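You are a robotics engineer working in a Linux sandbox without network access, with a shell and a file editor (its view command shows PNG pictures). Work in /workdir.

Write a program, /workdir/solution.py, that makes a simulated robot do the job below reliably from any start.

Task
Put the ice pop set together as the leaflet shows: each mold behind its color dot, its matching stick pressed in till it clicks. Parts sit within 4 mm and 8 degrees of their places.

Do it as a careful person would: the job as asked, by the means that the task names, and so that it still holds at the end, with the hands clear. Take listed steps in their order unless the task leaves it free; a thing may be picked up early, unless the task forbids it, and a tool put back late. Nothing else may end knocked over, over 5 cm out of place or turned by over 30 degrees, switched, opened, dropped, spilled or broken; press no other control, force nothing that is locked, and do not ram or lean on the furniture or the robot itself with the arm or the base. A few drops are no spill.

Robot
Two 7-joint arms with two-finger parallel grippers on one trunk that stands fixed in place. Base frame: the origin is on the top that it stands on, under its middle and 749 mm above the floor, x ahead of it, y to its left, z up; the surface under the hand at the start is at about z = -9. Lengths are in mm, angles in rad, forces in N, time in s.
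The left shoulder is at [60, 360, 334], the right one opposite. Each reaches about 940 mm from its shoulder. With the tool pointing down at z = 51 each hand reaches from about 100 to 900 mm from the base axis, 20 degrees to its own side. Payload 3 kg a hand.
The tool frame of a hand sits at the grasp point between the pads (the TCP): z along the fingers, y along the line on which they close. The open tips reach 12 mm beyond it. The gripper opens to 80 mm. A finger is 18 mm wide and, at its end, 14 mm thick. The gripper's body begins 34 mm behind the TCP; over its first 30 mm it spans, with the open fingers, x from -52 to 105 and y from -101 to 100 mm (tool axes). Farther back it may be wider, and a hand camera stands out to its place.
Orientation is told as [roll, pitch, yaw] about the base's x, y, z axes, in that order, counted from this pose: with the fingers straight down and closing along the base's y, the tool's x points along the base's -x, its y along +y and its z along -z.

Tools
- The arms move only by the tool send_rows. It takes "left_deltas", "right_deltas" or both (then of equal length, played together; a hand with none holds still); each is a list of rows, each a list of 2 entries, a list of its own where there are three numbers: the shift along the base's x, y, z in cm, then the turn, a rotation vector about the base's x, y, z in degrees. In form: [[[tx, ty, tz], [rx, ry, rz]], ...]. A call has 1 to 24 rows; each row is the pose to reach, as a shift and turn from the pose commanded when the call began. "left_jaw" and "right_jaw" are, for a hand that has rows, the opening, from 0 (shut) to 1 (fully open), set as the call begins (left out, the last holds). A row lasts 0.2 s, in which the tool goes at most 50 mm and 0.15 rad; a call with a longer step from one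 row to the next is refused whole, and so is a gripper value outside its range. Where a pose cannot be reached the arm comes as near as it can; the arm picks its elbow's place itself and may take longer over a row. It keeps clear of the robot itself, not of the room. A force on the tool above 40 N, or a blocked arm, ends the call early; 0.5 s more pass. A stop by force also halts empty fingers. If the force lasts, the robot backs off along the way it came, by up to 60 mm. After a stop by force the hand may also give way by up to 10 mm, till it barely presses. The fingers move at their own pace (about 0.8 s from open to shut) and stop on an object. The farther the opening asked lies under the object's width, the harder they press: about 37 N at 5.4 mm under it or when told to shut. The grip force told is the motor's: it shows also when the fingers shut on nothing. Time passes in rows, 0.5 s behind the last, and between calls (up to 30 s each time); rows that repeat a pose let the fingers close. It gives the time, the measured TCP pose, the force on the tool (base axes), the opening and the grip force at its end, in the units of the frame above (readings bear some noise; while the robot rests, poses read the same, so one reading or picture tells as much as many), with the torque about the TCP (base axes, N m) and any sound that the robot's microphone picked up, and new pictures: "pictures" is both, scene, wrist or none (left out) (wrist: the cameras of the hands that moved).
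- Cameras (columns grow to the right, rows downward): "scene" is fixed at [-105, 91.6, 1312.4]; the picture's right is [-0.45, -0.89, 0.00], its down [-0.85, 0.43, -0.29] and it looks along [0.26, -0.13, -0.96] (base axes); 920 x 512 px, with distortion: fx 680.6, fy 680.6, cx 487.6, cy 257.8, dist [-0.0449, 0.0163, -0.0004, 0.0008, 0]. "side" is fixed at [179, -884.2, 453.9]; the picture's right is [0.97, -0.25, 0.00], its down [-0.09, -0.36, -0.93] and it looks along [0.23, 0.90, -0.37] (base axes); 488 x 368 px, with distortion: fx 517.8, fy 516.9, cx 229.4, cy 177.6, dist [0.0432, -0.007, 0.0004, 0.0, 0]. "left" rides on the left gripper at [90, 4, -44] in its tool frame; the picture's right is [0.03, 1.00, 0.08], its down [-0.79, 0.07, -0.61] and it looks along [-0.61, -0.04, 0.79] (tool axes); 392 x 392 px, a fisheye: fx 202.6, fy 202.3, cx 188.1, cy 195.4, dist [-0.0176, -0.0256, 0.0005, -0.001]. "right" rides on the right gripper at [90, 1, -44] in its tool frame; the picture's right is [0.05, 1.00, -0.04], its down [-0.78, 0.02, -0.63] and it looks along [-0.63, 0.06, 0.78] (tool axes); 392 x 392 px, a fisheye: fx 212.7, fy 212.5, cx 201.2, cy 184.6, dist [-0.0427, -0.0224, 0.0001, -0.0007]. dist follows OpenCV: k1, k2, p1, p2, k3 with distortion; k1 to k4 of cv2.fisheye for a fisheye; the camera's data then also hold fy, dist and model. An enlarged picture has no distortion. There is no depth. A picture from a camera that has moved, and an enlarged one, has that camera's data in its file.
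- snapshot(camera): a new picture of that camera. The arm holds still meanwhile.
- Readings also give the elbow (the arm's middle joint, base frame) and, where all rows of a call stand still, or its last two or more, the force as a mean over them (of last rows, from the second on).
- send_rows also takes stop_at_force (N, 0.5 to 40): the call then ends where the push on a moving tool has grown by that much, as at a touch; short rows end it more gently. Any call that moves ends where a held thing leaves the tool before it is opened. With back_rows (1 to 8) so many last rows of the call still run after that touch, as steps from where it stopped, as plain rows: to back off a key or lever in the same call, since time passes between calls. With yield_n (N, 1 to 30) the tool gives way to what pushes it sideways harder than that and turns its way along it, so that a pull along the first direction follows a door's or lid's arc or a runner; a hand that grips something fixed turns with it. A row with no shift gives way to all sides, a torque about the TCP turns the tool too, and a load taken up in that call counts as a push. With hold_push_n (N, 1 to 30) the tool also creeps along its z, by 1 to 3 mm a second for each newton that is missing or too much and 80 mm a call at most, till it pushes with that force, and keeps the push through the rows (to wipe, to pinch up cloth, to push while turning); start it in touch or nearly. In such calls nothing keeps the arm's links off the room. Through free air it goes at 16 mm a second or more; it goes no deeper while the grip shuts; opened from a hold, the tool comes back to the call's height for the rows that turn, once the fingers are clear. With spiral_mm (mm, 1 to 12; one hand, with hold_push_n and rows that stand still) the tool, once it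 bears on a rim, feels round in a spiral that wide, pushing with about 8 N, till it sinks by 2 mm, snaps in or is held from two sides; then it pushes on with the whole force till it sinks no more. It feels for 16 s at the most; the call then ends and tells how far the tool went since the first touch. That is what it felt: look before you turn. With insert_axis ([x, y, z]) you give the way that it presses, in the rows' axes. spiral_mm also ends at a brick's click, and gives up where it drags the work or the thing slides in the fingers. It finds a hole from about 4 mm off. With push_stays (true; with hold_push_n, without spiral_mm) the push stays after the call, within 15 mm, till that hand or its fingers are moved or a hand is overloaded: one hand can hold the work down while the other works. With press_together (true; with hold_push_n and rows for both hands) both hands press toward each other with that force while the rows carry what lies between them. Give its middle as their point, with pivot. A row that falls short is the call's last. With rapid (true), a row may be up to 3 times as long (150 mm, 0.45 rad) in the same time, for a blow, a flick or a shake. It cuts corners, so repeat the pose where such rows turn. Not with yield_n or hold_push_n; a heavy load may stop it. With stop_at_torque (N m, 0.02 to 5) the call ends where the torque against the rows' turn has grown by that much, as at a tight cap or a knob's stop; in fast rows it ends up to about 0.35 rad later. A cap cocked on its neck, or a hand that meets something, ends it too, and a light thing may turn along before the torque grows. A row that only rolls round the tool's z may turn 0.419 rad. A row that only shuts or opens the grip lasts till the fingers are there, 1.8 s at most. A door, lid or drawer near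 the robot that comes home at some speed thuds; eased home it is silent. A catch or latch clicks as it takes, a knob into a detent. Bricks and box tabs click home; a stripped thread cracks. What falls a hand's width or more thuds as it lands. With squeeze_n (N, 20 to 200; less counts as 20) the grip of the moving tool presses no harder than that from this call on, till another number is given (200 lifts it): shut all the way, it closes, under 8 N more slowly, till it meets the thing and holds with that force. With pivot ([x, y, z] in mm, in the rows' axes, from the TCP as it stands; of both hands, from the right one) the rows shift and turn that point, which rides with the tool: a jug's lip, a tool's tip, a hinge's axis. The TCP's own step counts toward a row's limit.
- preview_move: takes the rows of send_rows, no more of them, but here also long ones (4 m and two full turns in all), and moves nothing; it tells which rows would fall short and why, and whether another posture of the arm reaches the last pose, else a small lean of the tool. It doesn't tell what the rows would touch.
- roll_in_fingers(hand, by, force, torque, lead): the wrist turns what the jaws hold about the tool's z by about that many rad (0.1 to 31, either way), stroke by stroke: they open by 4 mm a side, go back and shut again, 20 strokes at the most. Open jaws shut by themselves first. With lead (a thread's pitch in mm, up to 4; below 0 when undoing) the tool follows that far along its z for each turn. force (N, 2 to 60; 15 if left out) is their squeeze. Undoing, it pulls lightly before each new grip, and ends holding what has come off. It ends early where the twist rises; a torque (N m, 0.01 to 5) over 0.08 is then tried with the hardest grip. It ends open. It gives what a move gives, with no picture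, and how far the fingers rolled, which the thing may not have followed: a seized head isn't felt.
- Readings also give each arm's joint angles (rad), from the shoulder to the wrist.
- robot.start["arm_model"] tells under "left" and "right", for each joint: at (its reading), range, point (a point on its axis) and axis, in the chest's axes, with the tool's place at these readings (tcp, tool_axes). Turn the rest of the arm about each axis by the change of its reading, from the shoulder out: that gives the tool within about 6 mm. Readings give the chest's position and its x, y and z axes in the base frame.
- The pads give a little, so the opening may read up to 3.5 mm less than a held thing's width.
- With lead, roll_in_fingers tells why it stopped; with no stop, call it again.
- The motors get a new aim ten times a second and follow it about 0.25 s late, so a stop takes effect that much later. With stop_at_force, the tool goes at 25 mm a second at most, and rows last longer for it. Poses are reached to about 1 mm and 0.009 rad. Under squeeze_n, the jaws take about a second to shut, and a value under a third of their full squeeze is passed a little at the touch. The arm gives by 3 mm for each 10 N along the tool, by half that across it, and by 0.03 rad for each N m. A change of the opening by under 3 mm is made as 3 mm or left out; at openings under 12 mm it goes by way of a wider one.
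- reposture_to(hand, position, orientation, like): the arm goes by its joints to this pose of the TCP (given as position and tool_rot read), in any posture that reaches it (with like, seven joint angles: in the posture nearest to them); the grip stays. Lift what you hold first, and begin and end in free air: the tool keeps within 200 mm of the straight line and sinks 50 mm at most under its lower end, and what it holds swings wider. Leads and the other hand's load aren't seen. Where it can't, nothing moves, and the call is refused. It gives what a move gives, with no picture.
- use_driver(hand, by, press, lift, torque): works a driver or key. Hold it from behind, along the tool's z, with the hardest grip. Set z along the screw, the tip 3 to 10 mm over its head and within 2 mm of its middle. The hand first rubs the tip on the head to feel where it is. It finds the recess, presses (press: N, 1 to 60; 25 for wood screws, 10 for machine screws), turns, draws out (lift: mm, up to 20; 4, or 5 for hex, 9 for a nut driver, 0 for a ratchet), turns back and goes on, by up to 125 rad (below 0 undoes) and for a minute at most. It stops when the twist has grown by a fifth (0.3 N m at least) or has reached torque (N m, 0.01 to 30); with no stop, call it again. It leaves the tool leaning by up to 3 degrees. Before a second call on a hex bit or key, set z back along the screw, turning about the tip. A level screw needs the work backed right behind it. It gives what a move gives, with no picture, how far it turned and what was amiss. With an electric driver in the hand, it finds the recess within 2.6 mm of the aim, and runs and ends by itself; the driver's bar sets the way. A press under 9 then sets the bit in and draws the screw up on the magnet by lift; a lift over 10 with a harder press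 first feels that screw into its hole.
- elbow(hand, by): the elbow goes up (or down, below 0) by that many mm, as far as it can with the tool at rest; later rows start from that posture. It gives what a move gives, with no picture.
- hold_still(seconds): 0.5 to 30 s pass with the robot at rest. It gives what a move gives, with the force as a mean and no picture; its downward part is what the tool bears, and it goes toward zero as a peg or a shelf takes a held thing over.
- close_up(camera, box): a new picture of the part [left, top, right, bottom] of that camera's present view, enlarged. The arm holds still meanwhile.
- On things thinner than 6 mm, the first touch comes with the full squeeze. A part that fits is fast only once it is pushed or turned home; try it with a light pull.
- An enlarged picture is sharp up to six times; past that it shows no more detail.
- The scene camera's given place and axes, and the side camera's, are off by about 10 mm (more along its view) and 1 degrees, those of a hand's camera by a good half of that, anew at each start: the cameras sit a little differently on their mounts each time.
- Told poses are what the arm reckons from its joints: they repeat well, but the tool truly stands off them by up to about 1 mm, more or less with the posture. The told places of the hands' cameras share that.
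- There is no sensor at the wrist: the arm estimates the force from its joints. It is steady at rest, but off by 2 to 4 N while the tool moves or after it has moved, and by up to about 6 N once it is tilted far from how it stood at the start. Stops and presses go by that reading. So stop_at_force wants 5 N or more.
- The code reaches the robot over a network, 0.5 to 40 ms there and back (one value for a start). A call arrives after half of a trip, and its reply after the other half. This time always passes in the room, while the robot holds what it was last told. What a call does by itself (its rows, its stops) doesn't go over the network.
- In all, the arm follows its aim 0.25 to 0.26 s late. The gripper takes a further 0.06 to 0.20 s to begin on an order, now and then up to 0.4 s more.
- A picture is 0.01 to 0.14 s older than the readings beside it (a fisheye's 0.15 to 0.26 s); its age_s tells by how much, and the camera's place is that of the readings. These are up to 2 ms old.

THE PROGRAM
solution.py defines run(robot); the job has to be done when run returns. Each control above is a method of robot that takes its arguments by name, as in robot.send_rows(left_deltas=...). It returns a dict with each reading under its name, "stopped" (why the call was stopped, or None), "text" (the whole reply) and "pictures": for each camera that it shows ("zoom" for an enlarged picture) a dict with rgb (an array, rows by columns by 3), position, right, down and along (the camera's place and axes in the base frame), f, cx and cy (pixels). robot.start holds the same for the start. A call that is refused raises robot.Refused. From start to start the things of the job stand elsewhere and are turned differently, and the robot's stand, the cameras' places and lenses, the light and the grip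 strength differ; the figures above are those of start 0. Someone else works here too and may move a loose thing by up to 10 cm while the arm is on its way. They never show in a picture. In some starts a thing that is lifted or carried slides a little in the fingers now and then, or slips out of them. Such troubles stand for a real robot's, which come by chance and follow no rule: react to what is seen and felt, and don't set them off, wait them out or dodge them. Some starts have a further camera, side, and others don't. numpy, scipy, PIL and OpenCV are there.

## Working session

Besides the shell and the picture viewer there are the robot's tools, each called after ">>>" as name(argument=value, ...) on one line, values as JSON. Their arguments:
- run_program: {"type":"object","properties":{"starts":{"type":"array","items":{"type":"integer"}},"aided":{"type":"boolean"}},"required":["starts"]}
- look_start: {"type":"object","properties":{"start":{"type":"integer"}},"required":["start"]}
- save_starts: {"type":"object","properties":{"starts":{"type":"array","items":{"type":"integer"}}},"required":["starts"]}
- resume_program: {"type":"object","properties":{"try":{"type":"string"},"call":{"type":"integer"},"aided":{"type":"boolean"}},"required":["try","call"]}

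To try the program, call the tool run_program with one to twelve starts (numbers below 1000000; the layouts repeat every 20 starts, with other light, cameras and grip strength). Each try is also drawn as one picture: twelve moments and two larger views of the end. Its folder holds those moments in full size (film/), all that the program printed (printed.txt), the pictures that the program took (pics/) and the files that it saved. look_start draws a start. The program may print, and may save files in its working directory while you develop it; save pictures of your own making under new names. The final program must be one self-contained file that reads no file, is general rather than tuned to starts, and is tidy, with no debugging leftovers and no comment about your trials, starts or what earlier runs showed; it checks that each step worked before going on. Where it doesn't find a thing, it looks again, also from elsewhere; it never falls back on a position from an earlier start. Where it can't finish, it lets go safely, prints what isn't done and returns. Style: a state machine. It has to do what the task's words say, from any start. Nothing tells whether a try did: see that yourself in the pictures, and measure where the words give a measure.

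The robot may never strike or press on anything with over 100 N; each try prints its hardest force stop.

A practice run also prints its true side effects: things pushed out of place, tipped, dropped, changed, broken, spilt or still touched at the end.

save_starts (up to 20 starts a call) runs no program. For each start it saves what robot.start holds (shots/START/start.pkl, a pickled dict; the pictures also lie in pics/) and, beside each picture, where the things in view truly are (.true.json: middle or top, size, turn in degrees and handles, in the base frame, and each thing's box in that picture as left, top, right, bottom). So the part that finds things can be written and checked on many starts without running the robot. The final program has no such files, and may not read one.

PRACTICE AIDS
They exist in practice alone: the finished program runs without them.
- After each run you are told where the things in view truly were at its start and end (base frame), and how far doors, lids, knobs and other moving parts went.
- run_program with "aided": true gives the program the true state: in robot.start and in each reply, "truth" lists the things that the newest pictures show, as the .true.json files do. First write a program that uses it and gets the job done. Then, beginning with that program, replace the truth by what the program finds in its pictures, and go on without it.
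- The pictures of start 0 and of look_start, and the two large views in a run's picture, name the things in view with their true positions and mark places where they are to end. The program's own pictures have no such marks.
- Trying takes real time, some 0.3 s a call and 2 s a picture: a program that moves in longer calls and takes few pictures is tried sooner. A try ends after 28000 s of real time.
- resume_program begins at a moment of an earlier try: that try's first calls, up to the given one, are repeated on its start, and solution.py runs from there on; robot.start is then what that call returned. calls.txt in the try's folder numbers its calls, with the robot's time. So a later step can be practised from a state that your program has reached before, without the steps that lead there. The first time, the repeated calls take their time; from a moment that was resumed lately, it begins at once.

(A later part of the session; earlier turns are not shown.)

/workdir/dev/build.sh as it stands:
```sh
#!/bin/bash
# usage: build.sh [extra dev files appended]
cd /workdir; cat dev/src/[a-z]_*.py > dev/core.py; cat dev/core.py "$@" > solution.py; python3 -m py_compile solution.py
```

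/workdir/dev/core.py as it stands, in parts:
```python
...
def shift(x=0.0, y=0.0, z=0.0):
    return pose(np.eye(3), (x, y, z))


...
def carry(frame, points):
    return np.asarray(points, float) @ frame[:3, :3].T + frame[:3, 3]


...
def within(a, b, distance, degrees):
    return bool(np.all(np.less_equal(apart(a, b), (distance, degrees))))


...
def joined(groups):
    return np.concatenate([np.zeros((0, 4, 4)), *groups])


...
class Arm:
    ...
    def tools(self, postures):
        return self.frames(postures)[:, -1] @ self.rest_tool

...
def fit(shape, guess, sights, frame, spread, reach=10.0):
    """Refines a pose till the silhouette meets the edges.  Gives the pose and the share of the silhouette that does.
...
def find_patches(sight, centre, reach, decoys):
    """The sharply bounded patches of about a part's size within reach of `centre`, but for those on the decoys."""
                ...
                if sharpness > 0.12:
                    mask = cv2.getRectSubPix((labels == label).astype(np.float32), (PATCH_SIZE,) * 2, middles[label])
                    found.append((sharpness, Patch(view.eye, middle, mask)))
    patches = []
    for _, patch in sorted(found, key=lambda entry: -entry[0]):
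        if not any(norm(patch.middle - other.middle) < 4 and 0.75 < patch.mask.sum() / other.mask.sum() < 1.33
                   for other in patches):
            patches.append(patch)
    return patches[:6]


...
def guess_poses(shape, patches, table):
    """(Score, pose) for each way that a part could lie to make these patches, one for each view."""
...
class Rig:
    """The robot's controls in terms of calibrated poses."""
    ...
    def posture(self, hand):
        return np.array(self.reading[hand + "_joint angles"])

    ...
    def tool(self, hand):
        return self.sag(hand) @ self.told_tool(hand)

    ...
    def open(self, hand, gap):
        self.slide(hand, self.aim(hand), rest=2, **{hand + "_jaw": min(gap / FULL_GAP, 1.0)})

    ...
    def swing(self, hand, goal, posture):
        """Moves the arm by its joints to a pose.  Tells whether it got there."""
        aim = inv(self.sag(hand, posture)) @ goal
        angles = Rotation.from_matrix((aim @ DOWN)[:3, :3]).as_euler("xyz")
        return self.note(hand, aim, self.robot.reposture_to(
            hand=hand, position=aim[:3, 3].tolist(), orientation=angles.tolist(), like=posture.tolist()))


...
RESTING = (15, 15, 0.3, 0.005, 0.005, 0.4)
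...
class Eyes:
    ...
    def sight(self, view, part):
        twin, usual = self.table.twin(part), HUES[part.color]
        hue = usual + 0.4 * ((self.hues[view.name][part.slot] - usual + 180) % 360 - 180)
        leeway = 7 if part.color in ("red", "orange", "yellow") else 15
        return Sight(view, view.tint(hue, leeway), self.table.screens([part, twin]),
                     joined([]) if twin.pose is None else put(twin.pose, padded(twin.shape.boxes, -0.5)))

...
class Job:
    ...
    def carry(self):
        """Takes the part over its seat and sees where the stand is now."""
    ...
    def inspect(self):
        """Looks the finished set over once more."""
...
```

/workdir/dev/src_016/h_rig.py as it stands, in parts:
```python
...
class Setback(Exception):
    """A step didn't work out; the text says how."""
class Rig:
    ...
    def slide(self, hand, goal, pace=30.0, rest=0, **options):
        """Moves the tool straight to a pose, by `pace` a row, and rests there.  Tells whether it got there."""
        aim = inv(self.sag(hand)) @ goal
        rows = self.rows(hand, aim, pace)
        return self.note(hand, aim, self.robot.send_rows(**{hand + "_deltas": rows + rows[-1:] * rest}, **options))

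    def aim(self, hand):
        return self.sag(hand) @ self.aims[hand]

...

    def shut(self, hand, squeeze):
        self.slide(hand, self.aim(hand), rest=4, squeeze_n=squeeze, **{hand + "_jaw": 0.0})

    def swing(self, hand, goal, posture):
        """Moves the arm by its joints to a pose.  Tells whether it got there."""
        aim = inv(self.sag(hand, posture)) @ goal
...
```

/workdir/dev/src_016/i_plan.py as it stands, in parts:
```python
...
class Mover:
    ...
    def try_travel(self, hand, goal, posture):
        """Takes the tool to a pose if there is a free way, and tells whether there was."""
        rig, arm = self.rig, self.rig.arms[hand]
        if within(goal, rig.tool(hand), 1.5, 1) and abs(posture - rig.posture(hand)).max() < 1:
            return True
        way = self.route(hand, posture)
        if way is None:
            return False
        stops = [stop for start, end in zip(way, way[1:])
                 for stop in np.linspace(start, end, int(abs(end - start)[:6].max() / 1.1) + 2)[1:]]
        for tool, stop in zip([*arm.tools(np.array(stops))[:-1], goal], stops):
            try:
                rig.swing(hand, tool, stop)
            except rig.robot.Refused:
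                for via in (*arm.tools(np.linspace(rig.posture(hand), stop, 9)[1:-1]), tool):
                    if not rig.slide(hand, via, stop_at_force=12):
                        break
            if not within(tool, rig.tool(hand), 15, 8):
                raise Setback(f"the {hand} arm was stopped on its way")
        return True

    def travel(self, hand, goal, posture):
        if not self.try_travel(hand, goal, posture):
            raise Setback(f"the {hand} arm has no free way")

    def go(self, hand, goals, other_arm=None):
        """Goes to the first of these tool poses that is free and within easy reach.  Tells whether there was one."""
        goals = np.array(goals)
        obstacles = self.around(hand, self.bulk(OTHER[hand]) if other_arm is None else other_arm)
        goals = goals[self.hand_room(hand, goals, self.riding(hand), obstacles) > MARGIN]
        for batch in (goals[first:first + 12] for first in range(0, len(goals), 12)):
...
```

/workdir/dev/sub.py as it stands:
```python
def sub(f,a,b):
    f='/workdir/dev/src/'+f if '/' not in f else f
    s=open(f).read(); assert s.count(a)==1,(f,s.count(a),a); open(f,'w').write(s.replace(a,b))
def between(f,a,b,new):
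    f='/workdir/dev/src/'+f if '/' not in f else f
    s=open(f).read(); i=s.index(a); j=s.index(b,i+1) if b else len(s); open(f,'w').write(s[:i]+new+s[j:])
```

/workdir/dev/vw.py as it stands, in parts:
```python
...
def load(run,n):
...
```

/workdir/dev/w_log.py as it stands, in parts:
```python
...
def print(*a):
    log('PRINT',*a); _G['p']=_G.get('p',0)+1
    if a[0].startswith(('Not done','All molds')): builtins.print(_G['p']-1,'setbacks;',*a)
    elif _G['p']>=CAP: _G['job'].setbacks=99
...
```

```bash
cd /workdir && grep -n "thud" runs/017_start36/log.txt | cut -c1-100;  awk '$1>455 && $1<600' runs/017_start36/log.txt | grep -v "search.*stick" | awk '!($1>496 && $1<536)' | cut -c1-170
```

```text
218: 526.6     send left [645.1 363.7 156.8] off [-3.9 -8.9 -5.1] gap 28.3 F [-0.2  1.   0.6] NOT RE
 463.5   refit purple mold [75] [0.91] [2.2 0.1] ERR [ 1.1 -1.1 -1. ] tilt 86/86
 463.5 == PICK purple mold call 290
 463.5   plan purple mold cost 8.8 left z -52 w 41 open 54 tilt 4 lift 110 [ 1.4  0.4 -1.7  2.8 -2.2 -0.5  1.8]
 473.2   refit purple mold [76] [0.97] [0.1 0.1] ERR [ 1.1 -1.1 -0.9] tilt 86/86
 478.5     send left [327.9 362.2  14.9] off [-0.3  0.4 -0.1] gap 41.6 F [-0.1  1.4 -0.4]   
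 479.6     send left [328.2 361.7  39.6] off [-0.1  0.1 -0.4] gap 41.6 F [-1.3  0.8  0.1]   
 481.6     send left [328.  361.8 125.5] off [-0.3  0.2  0.5] gap 41.6 F [-0.2  0.  -0.3]   
 481.6 == ROUTE purple mold call 299
 481.6 == HAND_OVER purple mold call 299
 481.6 REFUSED reposture_to it found no way there; nothing moved
 483.6     send left [347.7 349.3 121. ] off [-0.2 -0.5  0.4] gap 41.6 F [-0.2  2.2 -1.1]   
 485.1     send left [367.8 337.7 118.2] off [ 0.2 -0.2  0.8] gap 41.6 F [-1.1 -1.1 -1.7]   
 486.5     send left [386.3 327.8 116.3] off [-0.2  0.6  0.8] gap 41.6 F [-0.2 -0.5  1.6]   
 487.8     send left [404.2 318.6 115.3] off [-0.1  0.8  0.6] gap 41.6 F [-1.1  2.2  1.5]   
 489.1     send left [420.5 309.9 114.4] off [-0.5  0.3 -0.3] gap 41.6 F [-0.7  0.4  1.3]   
 490.3     send left [436.6 302.7 115.7] off [0.3 0.  0.3] gap 41.6 F [-3.   0.6  0.7]   
 491.5     send left [449.9 296.9 116.7] off [-0.2  0.2  0.1] gap 41.6 F [-2.   2.5  0.4]   
 492.5     send left [462.4 292.2 119. ] off [0.2 0.5 0.8] gap 41.6 F [-2.5  1.6  0.6]   
 492.5 REFUSED reposture_to it found no way there; nothing moved
 494.1     send left [477.1 279.4 121.9] off [-0.1 -0.4  0.2] gap 41.6 F [-0.5 -0.4 -2.6]   
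 495.5     send left [489.3 270.9 125.2] off [-0.2 -0.1  0.2] gap 41.6 F [ 0.4  0.9 -0.7]   
 551.1   refit purple mold [85, 86, 87, 88] [0.0] [0. 0.] ERR [-549.2 -413.5   36. ] tilt 0/86
 551.1   search purple mold [85, 86] 0 None 
 551.1   search purple mold [85, 87] 0 None 
 551.1   search purple mold [85, 88] 0 None 
 551.1   search purple mold [86, 87] 0.89 [685.1 428.2  34.4] ERR [-47.9  43.2  25.4] tilt 110/86
 551.1   refit purple mold [85, 86, 87, 88] [0.63] [5.1 0.6] ERR [-51.3  46.4  27.4] tilt 110/86
 551.1 == CHOOSE purple mold call 362
 551.1   plan purple mold cost 5.2 left z -53 w 21 open 34 tilt 5 lift 110 [-0.1  0.5  0.   1.9 -0.1  0.9 -0.6]
 551.1 == APPROACH purple mold call 362
 551.1   plan purple mold cost 5.2 left z -53 w 21 open 34 tilt 5 lift 110 [-0.1  0.5  0.   1.9 -0.1  0.9 -0.6]
 560.4   refit purple mold [89] [0.09] [4.3 4.3] ERR [-54.   39.8  27.4] tilt 110/86
 560.4   search purple mold [89] 0.7 [733.  384.4  12. ] ERR [ 0.  -0.6  3. ] tilt 86/86
 560.4   refit purple mold [89] [0.66] [1.3 0. ] ERR [-1.   0.2  3. ] tilt 86/86
 560.4 PRINT purple mold, approach: it lies otherwise than it was seen
 560.4 == RECOVER purple mold call 366
 563.3 == SURVEY purple mold call 369
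 565.5   stand 91 True [] [256.1 -39.   45.3] -163.1 ('TRUE', [256.0, -39.0], -163.0)
 565.5   search purple mold [92] 0 None 
 565.5   search purple mold [93] 0 None 
 565.5 == CHOOSE purple mold call 374
 565.5   plan purple mold cost 5.9 left z -52 w 41 open 54 tilt 4 lift 110 [-0.1  0.6  0.   1.8  0.1  0.7 -0.9]
 565.5 == APPROACH purple mold call 374
 565.5   plan purple mold cost 5.9 left z -52 w 41 open 54 tilt 4 lift 110 [-0.1  0.6  0.   1.8  0.1  0.7 -0.9]
 577.3   refit purple mold [94] [0.78] [0.8 0.4] ERR [ 0.6 -0.9  3. ] tilt 86/86
 577.3 == PICK purple mold call 378
 577.3   plan purple mold cost 5.8 left z -52 w 41 open 54 tilt 4 lift 110 [-0.1  0.6  0.   1.8  0.1  0.7 -0.9]
 581.5   refit purple mold [95] [0.73] [0.5 0.4] ERR [ 1.2 -1.1  2.9] tilt 86/86
 586.4     send left [725.  392.3  14.2] off [-0.1  0.2 -0.3] gap 41.2 F [-2.1 -0.2  0.2]   
 587.6     send left [724.8 392.1  39.6] off [-0.4  0.   0.1] gap 41.2 F [-0.7  0.6 -0.4]   
 589.1     send left [725.  392.  124.3] off [-0.4 -0.  -0.2] gap 41.2 F [ 0.  -1.6  0.4]   
 589.1 == ROUTE purple mold call 386
 589.1 == HAND_OVER purple mold call 386
 597.5   hold left [96, 97] [0.88] [-7.8 -0.3  4.5] [ 0.3  2.  -0.6] ERR [ 0.1 -1.4 -0.5] tilt 52/52
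```

```bash
cd /workdir && cat dev/p_flip.py | head -50; python3 - <<'E'
import pickle,numpy as np
s=pickle.load(open('shots/16/start.pkl','rb'))
print(np.array(s['arm_model']['left']['range']).round(2).tolist())
E
grep -h -B3 -A1 "REFUSED" runs/01[67]_*/log.txt | grep -v "   send\|^--\|refit\|search" | cut -c1-140 | head -70
```

```text
import pickle,re
def run(robot):
    job=Job(robot); rig,mv=job.rig,job.mover
    for h in HANDS: rig.slide(h, shift(z=max(350 - rig.tool(h)[2, 3], 0)) @ rig.tool(h))
    for h in HANDS: mv.park(h)
    mv.obstacles=lambda but: np.array([box(1500,1500,(-100,45))])
    rng=np.random.default_rng(1); out=[]; last={}
    note=rig.note
    def n2(h,a,r): last['t']=r['text']; return note(h,a,r)
    rig.note=n2
    def why(t): return [l for l in t.split('\n') if 'reach' in l or 'stopped' in l]
    h='left'; arm=rig.arms[h]; n=0
    while n<36:
        r=rng.uniform(148,205); az=rng.uniform(-30,30); z=rng.choice([110,150])
        g=flat_pose(60,360,0,az)@shift(r,0,z)@turn(Z,rng.uniform(-35,35))@turn(Y,rng.choice([0,0,10]))@turn(Z,180)@DOWN
        s=rng.choice([-1,1]); sw=rng.uniform(0.3,2.4)*s
        q,ok=arm.solve(g[None],np.array([[np.radians(az)-sw,0.1,sw,2.5,-2.3*s,0,0]]),30)
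        if not ok[0] or abs(q[0,4])<1.8: continue
        n+=1
        try: mv.travel(h,g,q[0])
        except Setback as e: out.append(dict(fail=str(e),q=q[0],g=g)); continue
        rec=[(rig.told_tool(h),rig.posture(h),[])]
        pv=robot.preview_move(left_deltas=[[[0,0,-k],[0,0,0]] for k in range(1,int(z/10)-3)])['text']
        for k in range(1,int(z/10)-3):
            ok=rig.slide(h,shift(z=-10*k)@g); rec.append((rig.told_tool(h),rig.posture(h),why(last['t'])))
            if not ok: break
        rig.slide(h,g,pace=15); rec.append((rig.told_tool(h),rig.posture(h),why(last['t'])))
        out.append(dict(q=q[0],g=g,rec=rec,pv=pv))
        pickle.dump(out,open('flip.pkl','wb'))
    pickle.dump(robot.start,open('start.pkl','wb'))
[[-2.86, 2.86], [-1.73, 1.73], [-2.86, 2.86], [0.1, 3.04], [-2.86, 2.86], [-0.58, 3.12], [-3.65, 2.08]]
 334.3 == ROUTE purple mold call 211
 334.3 == HAND_OVER purple mold call 211
 334.3 REFUSED reposture_to it found no way there; nothing moved
 345.9 REFUSED reposture_to it found no way there; nothing moved
 353.6 REFUSED reposture_to it found no way there; nothing moved
  85.0 == ROUTE yellow mold call 58
  85.0 == HAND_OVER yellow mold call 58
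  87.2 REFUSED reposture_to it found no way there; nothing moved
 188.9 == ROUTE orange mold call 123
 188.9 == HAND_OVER orange mold call 123
 188.9 REFUSED reposture_to it found no way there; nothing moved
 431.1   plan blue mold cost 12.8 left z -43 w 42 open 55 tilt 4 lift 110 [ 1.  -1.1 -1.4  2.9 -1.3  1.2 -2.4]
 431.1 == APPROACH blue mold call 278
 431.1   plan blue mold cost 12.8 left z -43 w 42 open 55 tilt 4 lift 110 [ 1.  -1.1 -1.4  2.9 -1.3  1.2 -2.4]
 446.4 REFUSED reposture_to it found no way there; nothing moved
 813.4 == ROUTE red stick call 543
 813.4 == CARRY red stick call 543
 820.1 REFUSED reposture_to it found no way there; nothing moved
 841.9   watch True [ 249.1  249.5 -213.9]
 871.0   plan purple stick cost 2.9 right z 19 w 12 open 26 tilt 0 lift 110 [ 0.3 -0.5  0.   2.9  0.   0.7  1.8]
 871.0 == APPROACH purple stick call 591
 871.0   plan purple stick cost 2.9 right z 19 w 12 open 26 tilt 0 lift 110 [ 0.3 -0.5  0.   2.9  0.   0.7  1.8]
 871.0 REFUSED reposture_to it found no way there; nothing moved
 152.8   plan red mold cost 8.8 right z -26 w 44 open 57 tilt 4 lift 110 [ 1.3  0.5  0.   1.9 -0.1  0.7  1.4]
 152.8 == APPROACH red mold call 95
 152.8   plan red mold cost 8.8 right z -26 w 44 open 57 tilt 4 lift 110 [ 1.3  0.5  0.   1.9 -0.1  0.7  1.4]
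 174.9 REFUSED reposture_to it found no way there; nothing moved
 728.8   plan purple stick cost 3.3 right z 20 w 13 open 27 tilt 30 lift 110 [ 1.  -0.2  0.   2.6 -0.2  1.1 -0.3]
 728.8 == APPROACH purple stick call 529
 728.8   plan purple stick cost 3.3 right z 20 w 13 open 27 tilt 30 lift 110 [ 1.  -0.2  0.   2.6 -0.2  1.1 -0.3]
 728.8 REFUSED reposture_to it found no way there; nothing moved
 404.8   plan purple mold cost 13.6 right z -25 w 42 open 55 tilt 4 lift 110 [ 0.8  0.7  0.5  1.7 -0.5  0.8  1.5]
 404.8 == APPROACH purple mold call 280
 404.8   plan purple mold cost 13.6 right z -25 w 42 open 55 tilt 4 lift 110 [ 0.8  0.7  0.5  1.7 -0.5  0.8  1.5]
 416.8 REFUSED reposture_to it found no way there; nothing moved
 441.0 == PICK purple mold call 295
 441.0   plan purple mold cost 12.9 right z -25 w 42 open 55 tilt 4 lift 110 [ 0.8  0.7  0.5  1.7 -0.5  0.8  1.5]
 445.9 REFUSED reposture_to it found no way there; nothing moved
 354.0   plan green mold cost 10.4 right z -69 w 44 open 51 tilt 4 lift 110 [ 1.2  0.6  0.   1.7 -0.1  0.8  1. ]
 354.0 == APPROACH purple mold call 237
 354.0   plan purple mold cost 8.7 right z -46 w 45 open 58 tilt 4 lift 110 [ 1.3  0.5  0.   1.9 -0.1  0.7  1.2]
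 373.4 REFUSED reposture_to it found no way there; nothing moved
 397.8 == PICK purple mold call 251
 397.8   plan purple mold cost 8.5 right z -46 w 45 open 58 tilt 4 lift 110 [ 1.3  0.5  0.   1.9 -0.1  0.7  1.2]
 406.0 REFUSED reposture_to it found no way there; nothing moved
 589.8 == ROUTE purple mold call 360
 589.8 == LAY_DOWN purple mold call 360
 589.8   plan purple mold cost 6.0 left z -51 w 40 open 53 tilt 4 lift 110 [-0.6  0.4  0.6  2.2 -0.4  0.7 -3.4]
 593.8 REFUSED reposture_to it found no way there; nothing moved
 481.6 == ROUTE purple mold call 299
 481.6 == HAND_OVER purple mold call 299
 481.6 REFUSED reposture_to it found no way there; nothing moved
 492.5 REFUSED reposture_to it found no way there; nothing moved
 500.4 REFUSED reposture_to it found no way there; nothing moved
 513.0 == SURVEY purple mold call 327
 514.1 REFUSED reposture_to it found no way there; nothing moved
 181.6 == ROUTE yellow mold call 113
 181.6 == HAND_OVER yellow mold call 113
 181.6 REFUSED reposture_to it found no way there; nothing moved
 192.7 REFUSED reposture_to it found no way there; nothing moved
 443.9   plan purple mold cost 16.3 left z -27 w 46 open 59 tilt 4 lift 63 [ 1.5  0.2 -1.7  3.  -2.1 -0.3  2. ]
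 443.9 == APPROACH purple mold call 283
 443.9   plan purple mold cost 16.3 left z -27 w 46 open 59 tilt 4 lift 63 [ 1.5  0.2 -1.7  3.  -2.1 -0.3  2. ]
 483.9 REFUSED reposture_to it found no way there; nothing moved
```

```bash
cd /workdir && cat > dev/p_ref.py <<'E'

np.set_printoptions(precision=2,suppress=True,linewidth=170)
def run(robot):
    rig=Rig(robot); h='left'; arm=rig.arms[h]; q0=rig.posture(h); print('q0',q0, rig.tool(h)[:3,3])
    goal=np.array([0.3,-0.2,-0.5,2.4,-0.6,1.0,-1.0])
    for f in (0.5,0.33,0.2,0.1,0.03,1.0,0.75):
        q=q0+f*(goal-q0); T=arm.tools(q[None])[0]
        try:
            t=rig.reading['t']; rig.swing(h,T,q); print(f,'OK',q,rig.posture(h),T[:3,3],rig.reading['t']-t); break
        except robot.Refused as e: print(f,'refused',q,T[:3,3],e)
E
dev/build.sh dev/p_ref.py; grep -n "^29[89]\|^30[01]" runs/017_start36/calls.txt; ls runs/017_start36
```

```text
298:298 479.6 s send_rows
299:299 481.6 s send_rows
300:300 483.6 s send_rows
301:301 485.1 s send_rows
calls.txt
film
film.png
log.txt
pics
printed.txt
solution.py
v
```

>>> resume_program(try="017_start36", call=299)

```text
start 36: the program ran to its end; ended at 483 s after 6 calls; force stops 0; side effects: ip mold purple is still touched; picture: runs/018_start36/film.png
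truly, at the start (base frame, mm): ice pop stand middle [256.0, -39.0, 21.0], turned -163.0 degrees; red ice pop mold middle [320.0, 275.0, 13.0], turned 77.0 degrees; orange ice pop mold middle [448.0, 324.0, 13.0], turned 67.0 degrees; yellow ice pop mold middle [420.0, 186.0, 13.0], turned -78.0 degrees; green ice pop mold middle [312.0, 185.0, 13.0], turned -170.0 degrees; blue ice pop mold middle [459.0, 252.0, 13.0], turned -115.0 degrees; purple ice pop mold middle [339.0, 360.0, 13.0], turned 77.0 degrees; red ice pop stick middle [239.0, -257.0, 59.0], turned -99.0 degrees; orange ice pop stick middle [298.0, -345.0, 59.0], turned 64.0 degrees; yellow ice pop stick middle [334.0, -213.0, 59.0], turned 74.0 degrees; green ice pop stick middle [257.0, -192.0, 59.0], turned 74.0 degrees; blue ice pop stick middle [316.0, -279.0, 59.0], turned -123.0 degrees; purple ice pop stick middle [220.0, -323.0, 59.0], turned -106.0 degrees; leaflet middle [567.0, -66.0, 130.0], turned -102.0 degrees; bamboo drying board middle [277.0, -268.0, 29.0], turned -106.0 degrees; mold tray middle [383.0, 261.0, 4.0], turned -103.0 degrees
truly, at the end (base frame, mm): ice pop stand middle [256.0, -39.0, 21.0], turned -163.0 degrees; red ice pop mold middle [328.0, -49.0, 44.0], turned -163.0 degrees; orange ice pop mold middle [265.0, -69.0, 44.0], turned 17.0 degrees; yellow ice pop mold middle [202.0, -88.0, 44.0], turned 17.0 degrees; green ice pop mold middle [310.0, 10.0, 44.0], turned -163.0 degrees; blue ice pop mold middle [247.0, -9.0, 44.0], turned 17.0 degrees; purple ice pop mold middle [443.0, 371.0, 121.0], turned 65.0 degrees; red ice pop stick middle [239.0, -257.0, 59.0], turned -99.0 degrees; orange ice pop stick middle [298.0, -345.0, 59.0], turned 64.0 degrees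; yellow ice pop stick middle [334.0, -213.0, 59.0], turned 74.0 degrees; green ice pop stick middle [257.0, -192.0, 59.0], turned 74.0 degrees; blue ice pop stick middle [316.0, -279.0, 59.0], turned -123.0 degrees; purple ice pop stick middle [220.0, -323.0, 59.0], turned -106.0 degrees; mold tray middle [383.0, 261.0, 4.0], turned -103.0 degrees
q0 [ 1.34  0.34 -1.6   2.73 -2.31 -0.5   1.93] [328.  361.5 125.4]
0.5 refused [ 0.82  0.07 -1.05  2.56 -1.45  0.25  0.46] [533.69 443.9  170.64] it found no way there; nothing moved
0.33 refused [ 1.    0.16 -1.24  2.62 -1.75 -0.01  0.96] [487.33 400.31 137.25] it found no way there; nothing moved
0.2 OK [ 1.14  0.23 -1.38  2.66 -1.97 -0.2   1.34] [ 1.15  0.24 -1.4   2.67 -1.94 -0.21  1.32] [432.23 375.99 121.85] 1.7999999999999545
```

```bash
cd /workdir && cat > dev/p_ref.py <<'E'

np.set_printoptions(precision=2,suppress=True,linewidth=170)
def run(robot):
    rig=Rig(robot); h='left'; arm=rig.arms[h]; q0=rig.posture(h); print('q0',q0, rig.tool(h)[:3,3])
    goal=np.array([0.3,-0.2,-0.5,2.4,-0.6,1.0,-1.0])
    for f in (0.2,0.3,0.4,0.5,0.6,0.8,1.0,0.5,0.33,0,0.4,0,0.6,0,1.0):
        q=q0+f*(goal-q0); T=arm.tools(q[None])[0]
        try:
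            t=rig.reading['t']; rig.swing(h,T,q); print(f,'OK',(rig.posture(h)-q),round(rig.reading['t']-t,1))
        except robot.Refused as e: print(f,'refused')
E
dev/build.sh dev/p_ref.py
```

```text
(no output)
```

>>> resume_program(try="017_start36", call=299)

```text
start 36: the program ran to its end; ended at 500 s after 18 calls; force stops 0; side effects: ip mold purple is still touched; picture: runs/019_start36/film.png
truly, at the start (base frame, mm): ice pop stand middle [256.0, -39.0, 21.0], turned -163.0 degrees; red ice pop mold middle [320.0, 275.0, 13.0], turned 77.0 degrees; orange ice pop mold middle [448.0, 324.0, 13.0], turned 67.0 degrees; yellow ice pop mold middle [420.0, 186.0, 13.0], turned -78.0 degrees; green ice pop mold middle [312.0, 185.0, 13.0], turned -170.0 degrees; blue ice pop mold middle [459.0, 252.0, 13.0], turned -115.0 degrees; purple ice pop mold middle [339.0, 360.0, 13.0], turned 77.0 degrees; red ice pop stick middle [239.0, -257.0, 59.0], turned -99.0 degrees; orange ice pop stick middle [298.0, -345.0, 59.0], turned 64.0 degrees; yellow ice pop stick middle [334.0, -213.0, 59.0], turned 74.0 degrees; green ice pop stick middle [257.0, -192.0, 59.0], turned 74.0 degrees; blue ice pop stick middle [316.0, -279.0, 59.0], turned -123.0 degrees; purple ice pop stick middle [220.0, -323.0, 59.0], turned -106.0 degrees; leaflet middle [567.0, -66.0, 130.0], turned -102.0 degrees; bamboo drying board middle [277.0, -268.0, 29.0], turned -106.0 degrees; mold tray middle [383.0, 261.0, 4.0], turned -103.0 degrees
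truly, at the end (base frame, mm): ice pop stand middle [256.0, -39.0, 21.0], turned -163.0 degrees; red ice pop mold middle [328.0, -49.0, 44.0], turned -163.0 degrees; orange ice pop mold middle [265.0, -69.0, 44.0], turned 17.0 degrees; yellow ice pop mold middle [202.0, -88.0, 44.0], turned 17.0 degrees; green ice pop mold middle [310.0, 10.0, 44.0], turned -163.0 degrees; blue ice pop mold middle [247.0, -9.0, 44.0], turned 17.0 degrees; purple ice pop mold middle [508.0, 507.0, 283.0], turned 22.0 degrees; red ice pop stick middle [239.0, -257.0, 59.0], turned -99.0 degrees; orange ice pop stick middle [298.0, -345.0, 59.0], turned 64.0 degrees; yellow ice pop stick middle [334.0, -213.0, 59.0], turned 74.0 degrees; green ice pop stick middle [257.0, -192.0, 59.0], turned 74.0 degrees; blue ice pop stick middle [316.0, -279.0, 59.0], turned -123.0 degrees; purple ice pop stick middle [220.0, -323.0, 59.0], turned -106.0 degrees; mold tray middle [383.0, 261.0, 4.0], turned -103.0 degrees
q0 [ 1.34  0.34 -1.6   2.73 -2.31 -0.5   1.93] [328.  361.5 125.4]
0.2 OK [ 0.02  0.01 -0.02  0.01  0.04 -0.01 -0.04] 1.7
0.3 OK [-0.01 -0.    0.01 -0.   -0.02  0.    0.01] 1.1
0.4 OK [-0.05 -0.01  0.05 -0.   -0.    0.01 -0.  ] 1.1
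0.5 OK [ 0.06  0.01 -0.06 -0.   -0.01 -0.02  0.01] 1.2
0.6 OK [ 0.16  0.   -0.15  0.    0.01 -0.   -0.  ] 1.1
0.8 OK [-0.02  0.    0.02  0.    0.    0.    0.  ] 1.5
1.0 OK [-0.02  0.    0.02  0.    0.01  0.   -0.01] 1.6
0.5 OK [ 0.   -0.   -0.   -0.   -0.01  0.    0.  ] 2.7
0.33 OK [ 0.02  0.01 -0.01 -0.01 -0.03 -0.01  0.04] 1.4
0 refused
0.4 OK [-0.05 -0.01  0.05 -0.   -0.02  0.01  0.01] 1.1
0 refused
0.6 OK [ 0.04  0.   -0.05 -0.   -0.   -0.01 -0.  ] 1.6
0 refused
1.0 OK [-0.01  0.    0.01 -0.    0.    0.    0.  ] 2.3
```

```bash
cd /workdir/dev && python3 - <<'E'
from sub import *
between('i_plan.py','''        for tool, stop in zip([*arm.tools(np.array(stops))[:-1], goal], stops):''','''    def travel(self''','''        for tool, stop in zip([*arm.tools(np.array(stops))[:-1], goal], stops):
            self.advance(hand, tool, stop)
        return True

    def advance(self, hand, tool, posture, halvings=3):
        """Goes one leg of a way by the joints.  What the robot refuses is gone by halves, the shortest bits straight."""
        rig = self.rig
        try:
            rig.swing(hand, tool, posture)
        except rig.robot.Refused:
            if halvings:
                halfway = (rig.posture(hand) + posture) / 2
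                self.advance(hand, rig.arms[hand].tools(halfway[None])[0], halfway, halvings - 1)
                self.advance(hand, tool, posture, halvings - 1)
            else:
                rig.slide(hand, tool, stop_at_force=12)
        if not within(tool, rig.tool(hand), 15, 8):
            raise Setback(f"the {hand} arm was stopped on its way")

''')
sub('h_rig.py','''    def shut(self, hand, squeeze):
        self.slide(hand, self.aim(hand), rest=4, squeeze_n=squeeze, **{hand + "_jaw": 0.0})
''','''    def shut(self, hand, squeeze):
        """Shuts the fingers gently, then as hard as asked."""
        for newtons, rest in ((20, 4), (squeeze, 2)):
            self.slide(hand, self.aim(hand), rest=rest, squeeze_n=newtons, **{hand + "_jaw": 0.0})
''')
E
cd ..; grep -B22 -A22 "PRINT red mold" runs/017_start34/log.txt | grep -v "search.*stick\|   send" | cut -c1-170;  grep -B22 -A22 "PRINT blue" runs/017_start37/log.txt | grep -v "   send" | cut -c1-170
```

```text
 154.7 == ROUTE orange mold call 107
 154.7 == HAND_OVER orange mold call 107
 164.0   hold left [29, 30] [0.82] [ 4.7  0.1 -2.2] [ 1.1 -0.1  0.8] ERR [-0.3  0.4 -0.4] tilt 56/57
 172.3   hold right [31, 32] [0.82] [-1.2 -0.1  0.4] [-0.5  0.7 -0.4] ERR [-0.2  0.8 -0.6] tilt 57/57
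 172.3 == ROUTE orange mold call 122
 172.3 == CARRY orange mold call 122
 184.8   watch True [-136.3  257.2 -184.2]
 185.8   stand 33 True [0.8] [296.7  24.5  36.8] 12.8 ('TRUE', [297.0, 24.0], 13.0)
 185.8 == SET_IN orange mold call 131
 185.8   hold right [35, 36] [0.97] [-1.4 -0.2  2.7] [-0.  -0.1 -0.4] ERR [-0.3 -0.3 -0.9] tilt 1/1
 196.1 == CHECK orange mold call 139
 196.1   refit orange mold [37, 38] [0.87] [0.8 2.1] ERR [-0.3 -1.3 -0.2] tilt 2/0
 196.1 == CHOOSE orange mold call 141
 196.1   plan red mold cost 5.3 left z -51 w 40 open 53 tilt 4 lift 110 [-0.3  0.7 -0.   1.6 -0.   0.9 -3.2]
 196.1 == APPROACH red mold call 141
 196.1   plan red mold cost 5.3 left z -51 w 40 open 53 tilt 4 lift 110 [-0.3  0.7 -0.   1.6 -0.   0.9 -3.2]
 208.4   refit red mold [39] [0.0] [0. 0.] ERR [437.8 224.1  -1.3] tilt 86/86
 208.4   search red mold [39] 0 None 
 208.4 PRINT red mold, approach: it isn't where it was
 208.4 == RECOVER red mold call 148
 212.2 == SURVEY red mold call 151
 217.3   stand 41 True [] [296.3  24.3  36.8] 12.8 ('TRUE', [297.0, 24.0], 13.0)
 217.3   search purple mold [42] 0.83 [247.1 382.    4.7] ERR [ 0.1 -1.  -1.3] tilt 86/86
 217.3   search blue mold [42] 0.96 [282.7 226.9   4.7] ERR [-0.3 -0.1 -1.3] tilt 86/86
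 217.3   search green mold [42] 0.97 [385.7 232.6   4.7] ERR [-0.3 -0.4 -1.3] tilt 86/86
 217.3   search red mold [42] 0.56 [695.8 529.1   4.7] ERR [437.8 224.1  -1.3] tilt 86/86
 217.3   search red mold [43] 0.0 None 
 217.3 == CHOOSE red mold call 156
 217.3 == SEARCH red mold call 156
 820.6 == CHECK purple stick call 575
 820.6   refit purple stick [127, 128] [0.98] [1.5 0.4] ERR [-0.5  0.   0.4] tilt 0/0
 820.6 == CHOOSE purple stick call 577
 820.6   plan blue stick cost 6.6 left z 19 w 21 open 35 tilt 30 lift 110 [ 1.3 -0.2 -0.   2.7  0.7  0.9 -2.3]
 820.6 == APPROACH blue stick call 577
 820.6   plan blue stick cost 6.6 left z 19 w 21 open 35 tilt 30 lift 110 [ 1.3 -0.2 -0.   2.7  0.7  0.9 -2.3]
 835.9   refit blue stick [129] [0.17] [5.4 1.8] ERR [-395.9  189.7    0.6] tilt 0/0
 835.9   search blue stick [129] 0.0 None 
 835.9 PRINT blue stick, approach: it isn't where it was
 835.9 == RECOVER blue stick call 583
 837.9 == SURVEY blue stick call 585
 842.7   stand 131 True [] [397.3 -49.9  44. ] 179.1 ('TRUE', [398.0, -51.0], 179.0)
 842.7   search green stick [132] 0 None 
 842.7   search green stick [133] 1.0 [ 413.9 -341.7   58.6] ERR [-1.1  1.3  0.6] tilt 0/0
 842.7   search blue stick [132] 0.89 [43.2  0.6 58.6] ERR [-398.8  185.6    0.6] tilt 0/0
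 842.7   search blue stick [133] 1.0 [ 441.7 -184.7   58.6] ERR [-0.3  0.3  0.6] tilt 0/0
 842.7 == CHOOSE blue stick call 591
 842.7   plan blue stick cost 2.2 right z 19 w 12 open 26 tilt 0 lift 110 [ 0.4 -0.1 -0.   2.6 -0.   0.6 -1.5]
 842.7 == APPROACH blue stick call 591
 842.7   plan blue stick cost 2.2 right z 19 w 12 open 26 tilt 0 lift 110 [ 0.4 -0.1 -0.   2.6 -0.   0.6 -1.5]
 851.8   refit blue stick [134] [1.0] [0.5 0.1] ERR [0.2 0.2 0.6] tilt 0/0
 851.8 == PICK blue stick call 595
 851.8   plan blue stick cost 2.1 right z 19 w 12 open 26 tilt 0 lift 110 [ 0.4 -0.1  0.   2.6  0.   0.6 -1.5]
 855.7   refit blue stick [135] [1.0] [0.1 0.1] ERR [0.2 0.2 0.5] tilt 0/0
 863.3 == ROUTE blue stick call 603
 863.3 == CARRY blue stick call 603
 869.5   watch True [  -7.7 -288.4 -174.4]
 870.5   stand 136 True [0.66] [398.2 -50.6  44. ] 179.0 ('TRUE', [398.0, -51.0], 179.0)
```

```bash
cd /workdir && cat dev/vw.py | head -60; dev/build.sh dev/w_log.py; python3 dev/vw.py 017_start34 42 raw; grep -A14 "217.3 == SEARCH" runs/017_start34/log.txt | cut -c1-150
```

```text
"""load dumped views: import vw; v,tb,eyes=vw.load('011_start6',12)"""
import sys,pickle,types
sys.path.insert(0,'/workdir/dev')
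from core import *
import core
np.set_printoptions(precision=2,suppress=True,linewidth=170)
def load(run,n):
    d=pickle.load(open(f'/workdir/runs/{run}/v/{n:03d}.pkl','rb'))
    rgb=cv2.imdecode(d['png'],1)
    v=View(d['name'],dict(rgb=rgb,f=d['f'],cx=d['cx'],cy=d['cy']),d['camera'],d['white'],d['blinds']); v.d=d; v.raw=rgb; v.n=n
    t=d['table']; tb=eyes=None
    if t:
        tb=Table(t['stand'],t['scale'],[p[0] for p in t['parts'][:6]]); tb.leaflet=t['leaflet']; tb.tray=t['tray']
        for p,q in zip(tb.parts,t['parts']):
            p.pose,p.home,p.placed=q[1:4]
        eyes=Eyes(None,tb,t['hues'])
        tb.by={str(p):p for p in tb.parts}
    return v,tb,eyes
def draw(v,items,size=640,crop=None):
    im=v.raw[...,::-1].copy(); k=size/max(im.shape[:2]); x0=y0=0
    if crop is not None:
        px=v.pixels(np.array(crop[0])); r=crop[1]*v.focal/v.depth(np.array(crop[0]))
        x0,y0=px-r; k=size/(2*r)
        im=cv2.warpAffine(im,np.array([[k,0,-k*x0],[0,k,-k*y0]]),(size,size),flags=cv2.INTER_CUBIC)
    else: im=cv2.warpAffine(im,np.array([[k,0,0],[0,k,0.]]),(size,size),flags=cv2.INTER_AREA)
    for shape,place,col in items:
        if place is None: continue
        pts,_=outline(v,[carry(place,p) for p in shape.pieces],200)
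        for p in (v.pixels(pts)-(x0,y0))*k:
            if abs(p).max()<5000: cv2.circle(im,tuple(np.round(p*8).astype(int)),6,col,-1,cv2.LINE_AA,3)
    cv2.putText(im,f"{v.n} {v.name} {v.d['part']}",(4,16),0,0.55,(255,0,255),2)
    return im
def show(ims,cols=3,out='/workdir/dev/v.jpg'):
    ims=list(ims); cols=min(cols,len(ims))
    while len(ims)%cols: ims.append(np.zeros_like(ims[0]))
    cv2.imwrite(out,np.vstack([np.hstack(ims[i:i+cols]) for i in range(0,len(ims),cols)]),[1,88])
def known(v,tb):
    if not tb: return []
    it=[(p.shape,p.pose,(0,0,0)) for p in tb.parts]+[(tb.stand_shape,tb.stand,(255,0,0))]
    h=v.d['hold']
    if h: it.append((tb.by[h[1]].shape,v.d['tools'][h[0]]@h[2],(255,255,0)))
    return it
if __name__=='__main__':
    run=sys.argv[1]; ims=[]; a=[x for x in sys.argv[2:] if x.isdigit()]
    for n in a:
        v,tb,e=load(run,int(n)); ims.append(draw(v,[] if 'raw' in sys.argv else known(v,tb),800 if len(a)<3 else 520 if len(a)<7 else 400))
    show(ims,2 if len(a) in(2,4) else 3 if len(a)<7 else 4)
 217.3 == SEARCH red mold call 156
 235.2   refit red mold [44, 45, 46, 47] [0.03] [2.  1.2] ERR [ -30.9 -265.1   28.7] tilt 1/86
 235.2   search red mold [44, 45] 0.58 None 
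 235.2   search red mold [44, 46] 0.55 None 
 235.2   search red mold [44, 47] 0.44 None 
 235.2   search red mold [45, 46] 0.5 None 
 235.2   search red mold [45, 47] 0 None 
 235.2   search red mold [46, 47] 0.55 None 
 255.8   refit red mold [48, 49, 50, 51] [0.0] [0. 0.] ERR [ -30.8 -265.5   30.5] tilt 0/86
 255.8   search red mold [48, 49] 0.52 None 
 255.8   search red mold [48, 50] 0.69 None 
 255.8   search red mold [48, 51] 0.97 [258.  305.5   6.6] ERR [-0.   0.5  0.6] tilt 86/86
 255.8   refit red mold [48, 49, 50, 51] [0.97] [0.9 1.6] ERR [-0.  -0.5 -0.4] tilt 85/86
 255.8 == CHOOSE red mold call 183
 255.8   plan red mold cost 17.9 left z -21 w 42 open 55 tilt 25 lift 110 [-0.4 -0.1  0.5  2.9  0.2  0.8 -3.1]
```

View /workdir/dev/v.jpg

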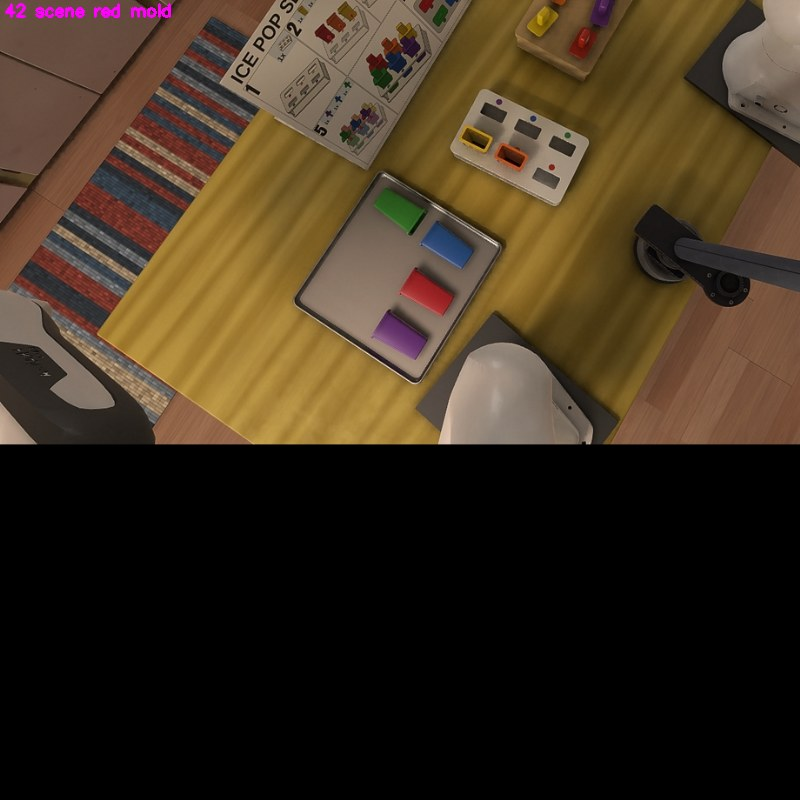

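```bash
cd /workdir/dev && cat > t15.py <<'E'
from vw import *
import re,inspect
src=inspect.getsource(find_patches).replace('return patches[:6]','return patches,found'); exec(src)
for run,n,name,c in (('017_start34',42,'red mold',(340,260)),('017_start37',132,'blue stick',(340,260))):
    v,tb,e=load(run,n); p=tb.by[name]; s=e.sight(v,p)
    P,F=find_patches(s,np.r_[c,tb.level+15],400,joined([tb.leaflet,s.alike]))
    sh={id(b):a for a,b in F}
    for q in P:
        g=max(guess_poses(p.shape,[q],tb.level),key=lambda x:x[0])
        pl,su=fit(p.shape,g[1],[s],shift(*carry(g[1],p.shape.middle)),RESTING,6)
        print(q.middle,q.mask.sum()*4,'sharp %.2f overlap %.2f support %.2f'%(sh[id(q)],g[0],su))
E
python3 t15.py; grep -h "  search" ../runs/01[67]_*/log.txt | grep -v None | awk '$1<80' | sed 's/.*\] \([01]\.[0-9]*\) \[.*/\1/' | sort | uniq -c | head -20 | tr '\n' ';'
```

```text
[703.34 419.81   5.24] 1644.7031 sharp 0.51 overlap 0.40 support 0.37
[711.33 295.6    5.24] 1480.5673 sharp 0.51 overlap 0.37 support 0.29
[707.58 350.87   5.24] 1398.9412 sharp 0.51 overlap 0.35 support 0.46
[705.26 385.73   5.24] 3147.3179 sharp 0.51 overlap 0.56 support 0.58
[683.13 645.13   5.24] 9243.42 sharp 0.50 overlap 0.32 support 0.19
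[694.95 530.42   5.24] 5165.7954 sharp 0.50 overlap 0.64 support 0.56
[700.31 461.17   5.24] 1784.8965 sharp 0.47 overlap 0.39 support 0.35
[260.44 303.84   5.24] 3244.0 sharp 0.26 overlap 0.85 support 0.68
[711.91 295.65   5.24] 1081.1302 sharp 0.21 overlap 0.28 support 0.29
[299.59  46.94   5.24] 564.0 sharp 0.18 overlap 0.32 support 0.00
[700.45 461.14   5.24] 1285.3606 sharp 0.15 overlap 0.29 support 0.36
[641.84 577.11  10.31] 1272.0 sharp 0.33 overlap 0.52 support 0.24
[648.28 472.08  10.31] 720.0 sharp 0.30 overlap 0.37 support 0.11
[645.26 519.08  10.31] 880.0 sharp 0.27 overlap 0.45 support 0.20
[623.78 653.05  10.31] 6327.91 sharp 0.19 overlap 0.25 support 0.13
[640.08 613.52  10.31] 712.0 sharp 0.19 overlap 0.31 support 0.22
[25.37  1.6  10.31] 1208.0 sharp 0.14 overlap 0.52 support 0.89
      1 0.54;      1 0.56;      1 0.57;      1 0.58;      1 0.59;      1 0.61;      2 0.65;      1 0.66;      1 0.67;      2 0.68;      1 0.69;      1 0.7;      1 0.71;      2 0.72;      5 0.73;      1 0.74;      4 0.75;      2 0.77;      4 0.78;      1 0.79;
```

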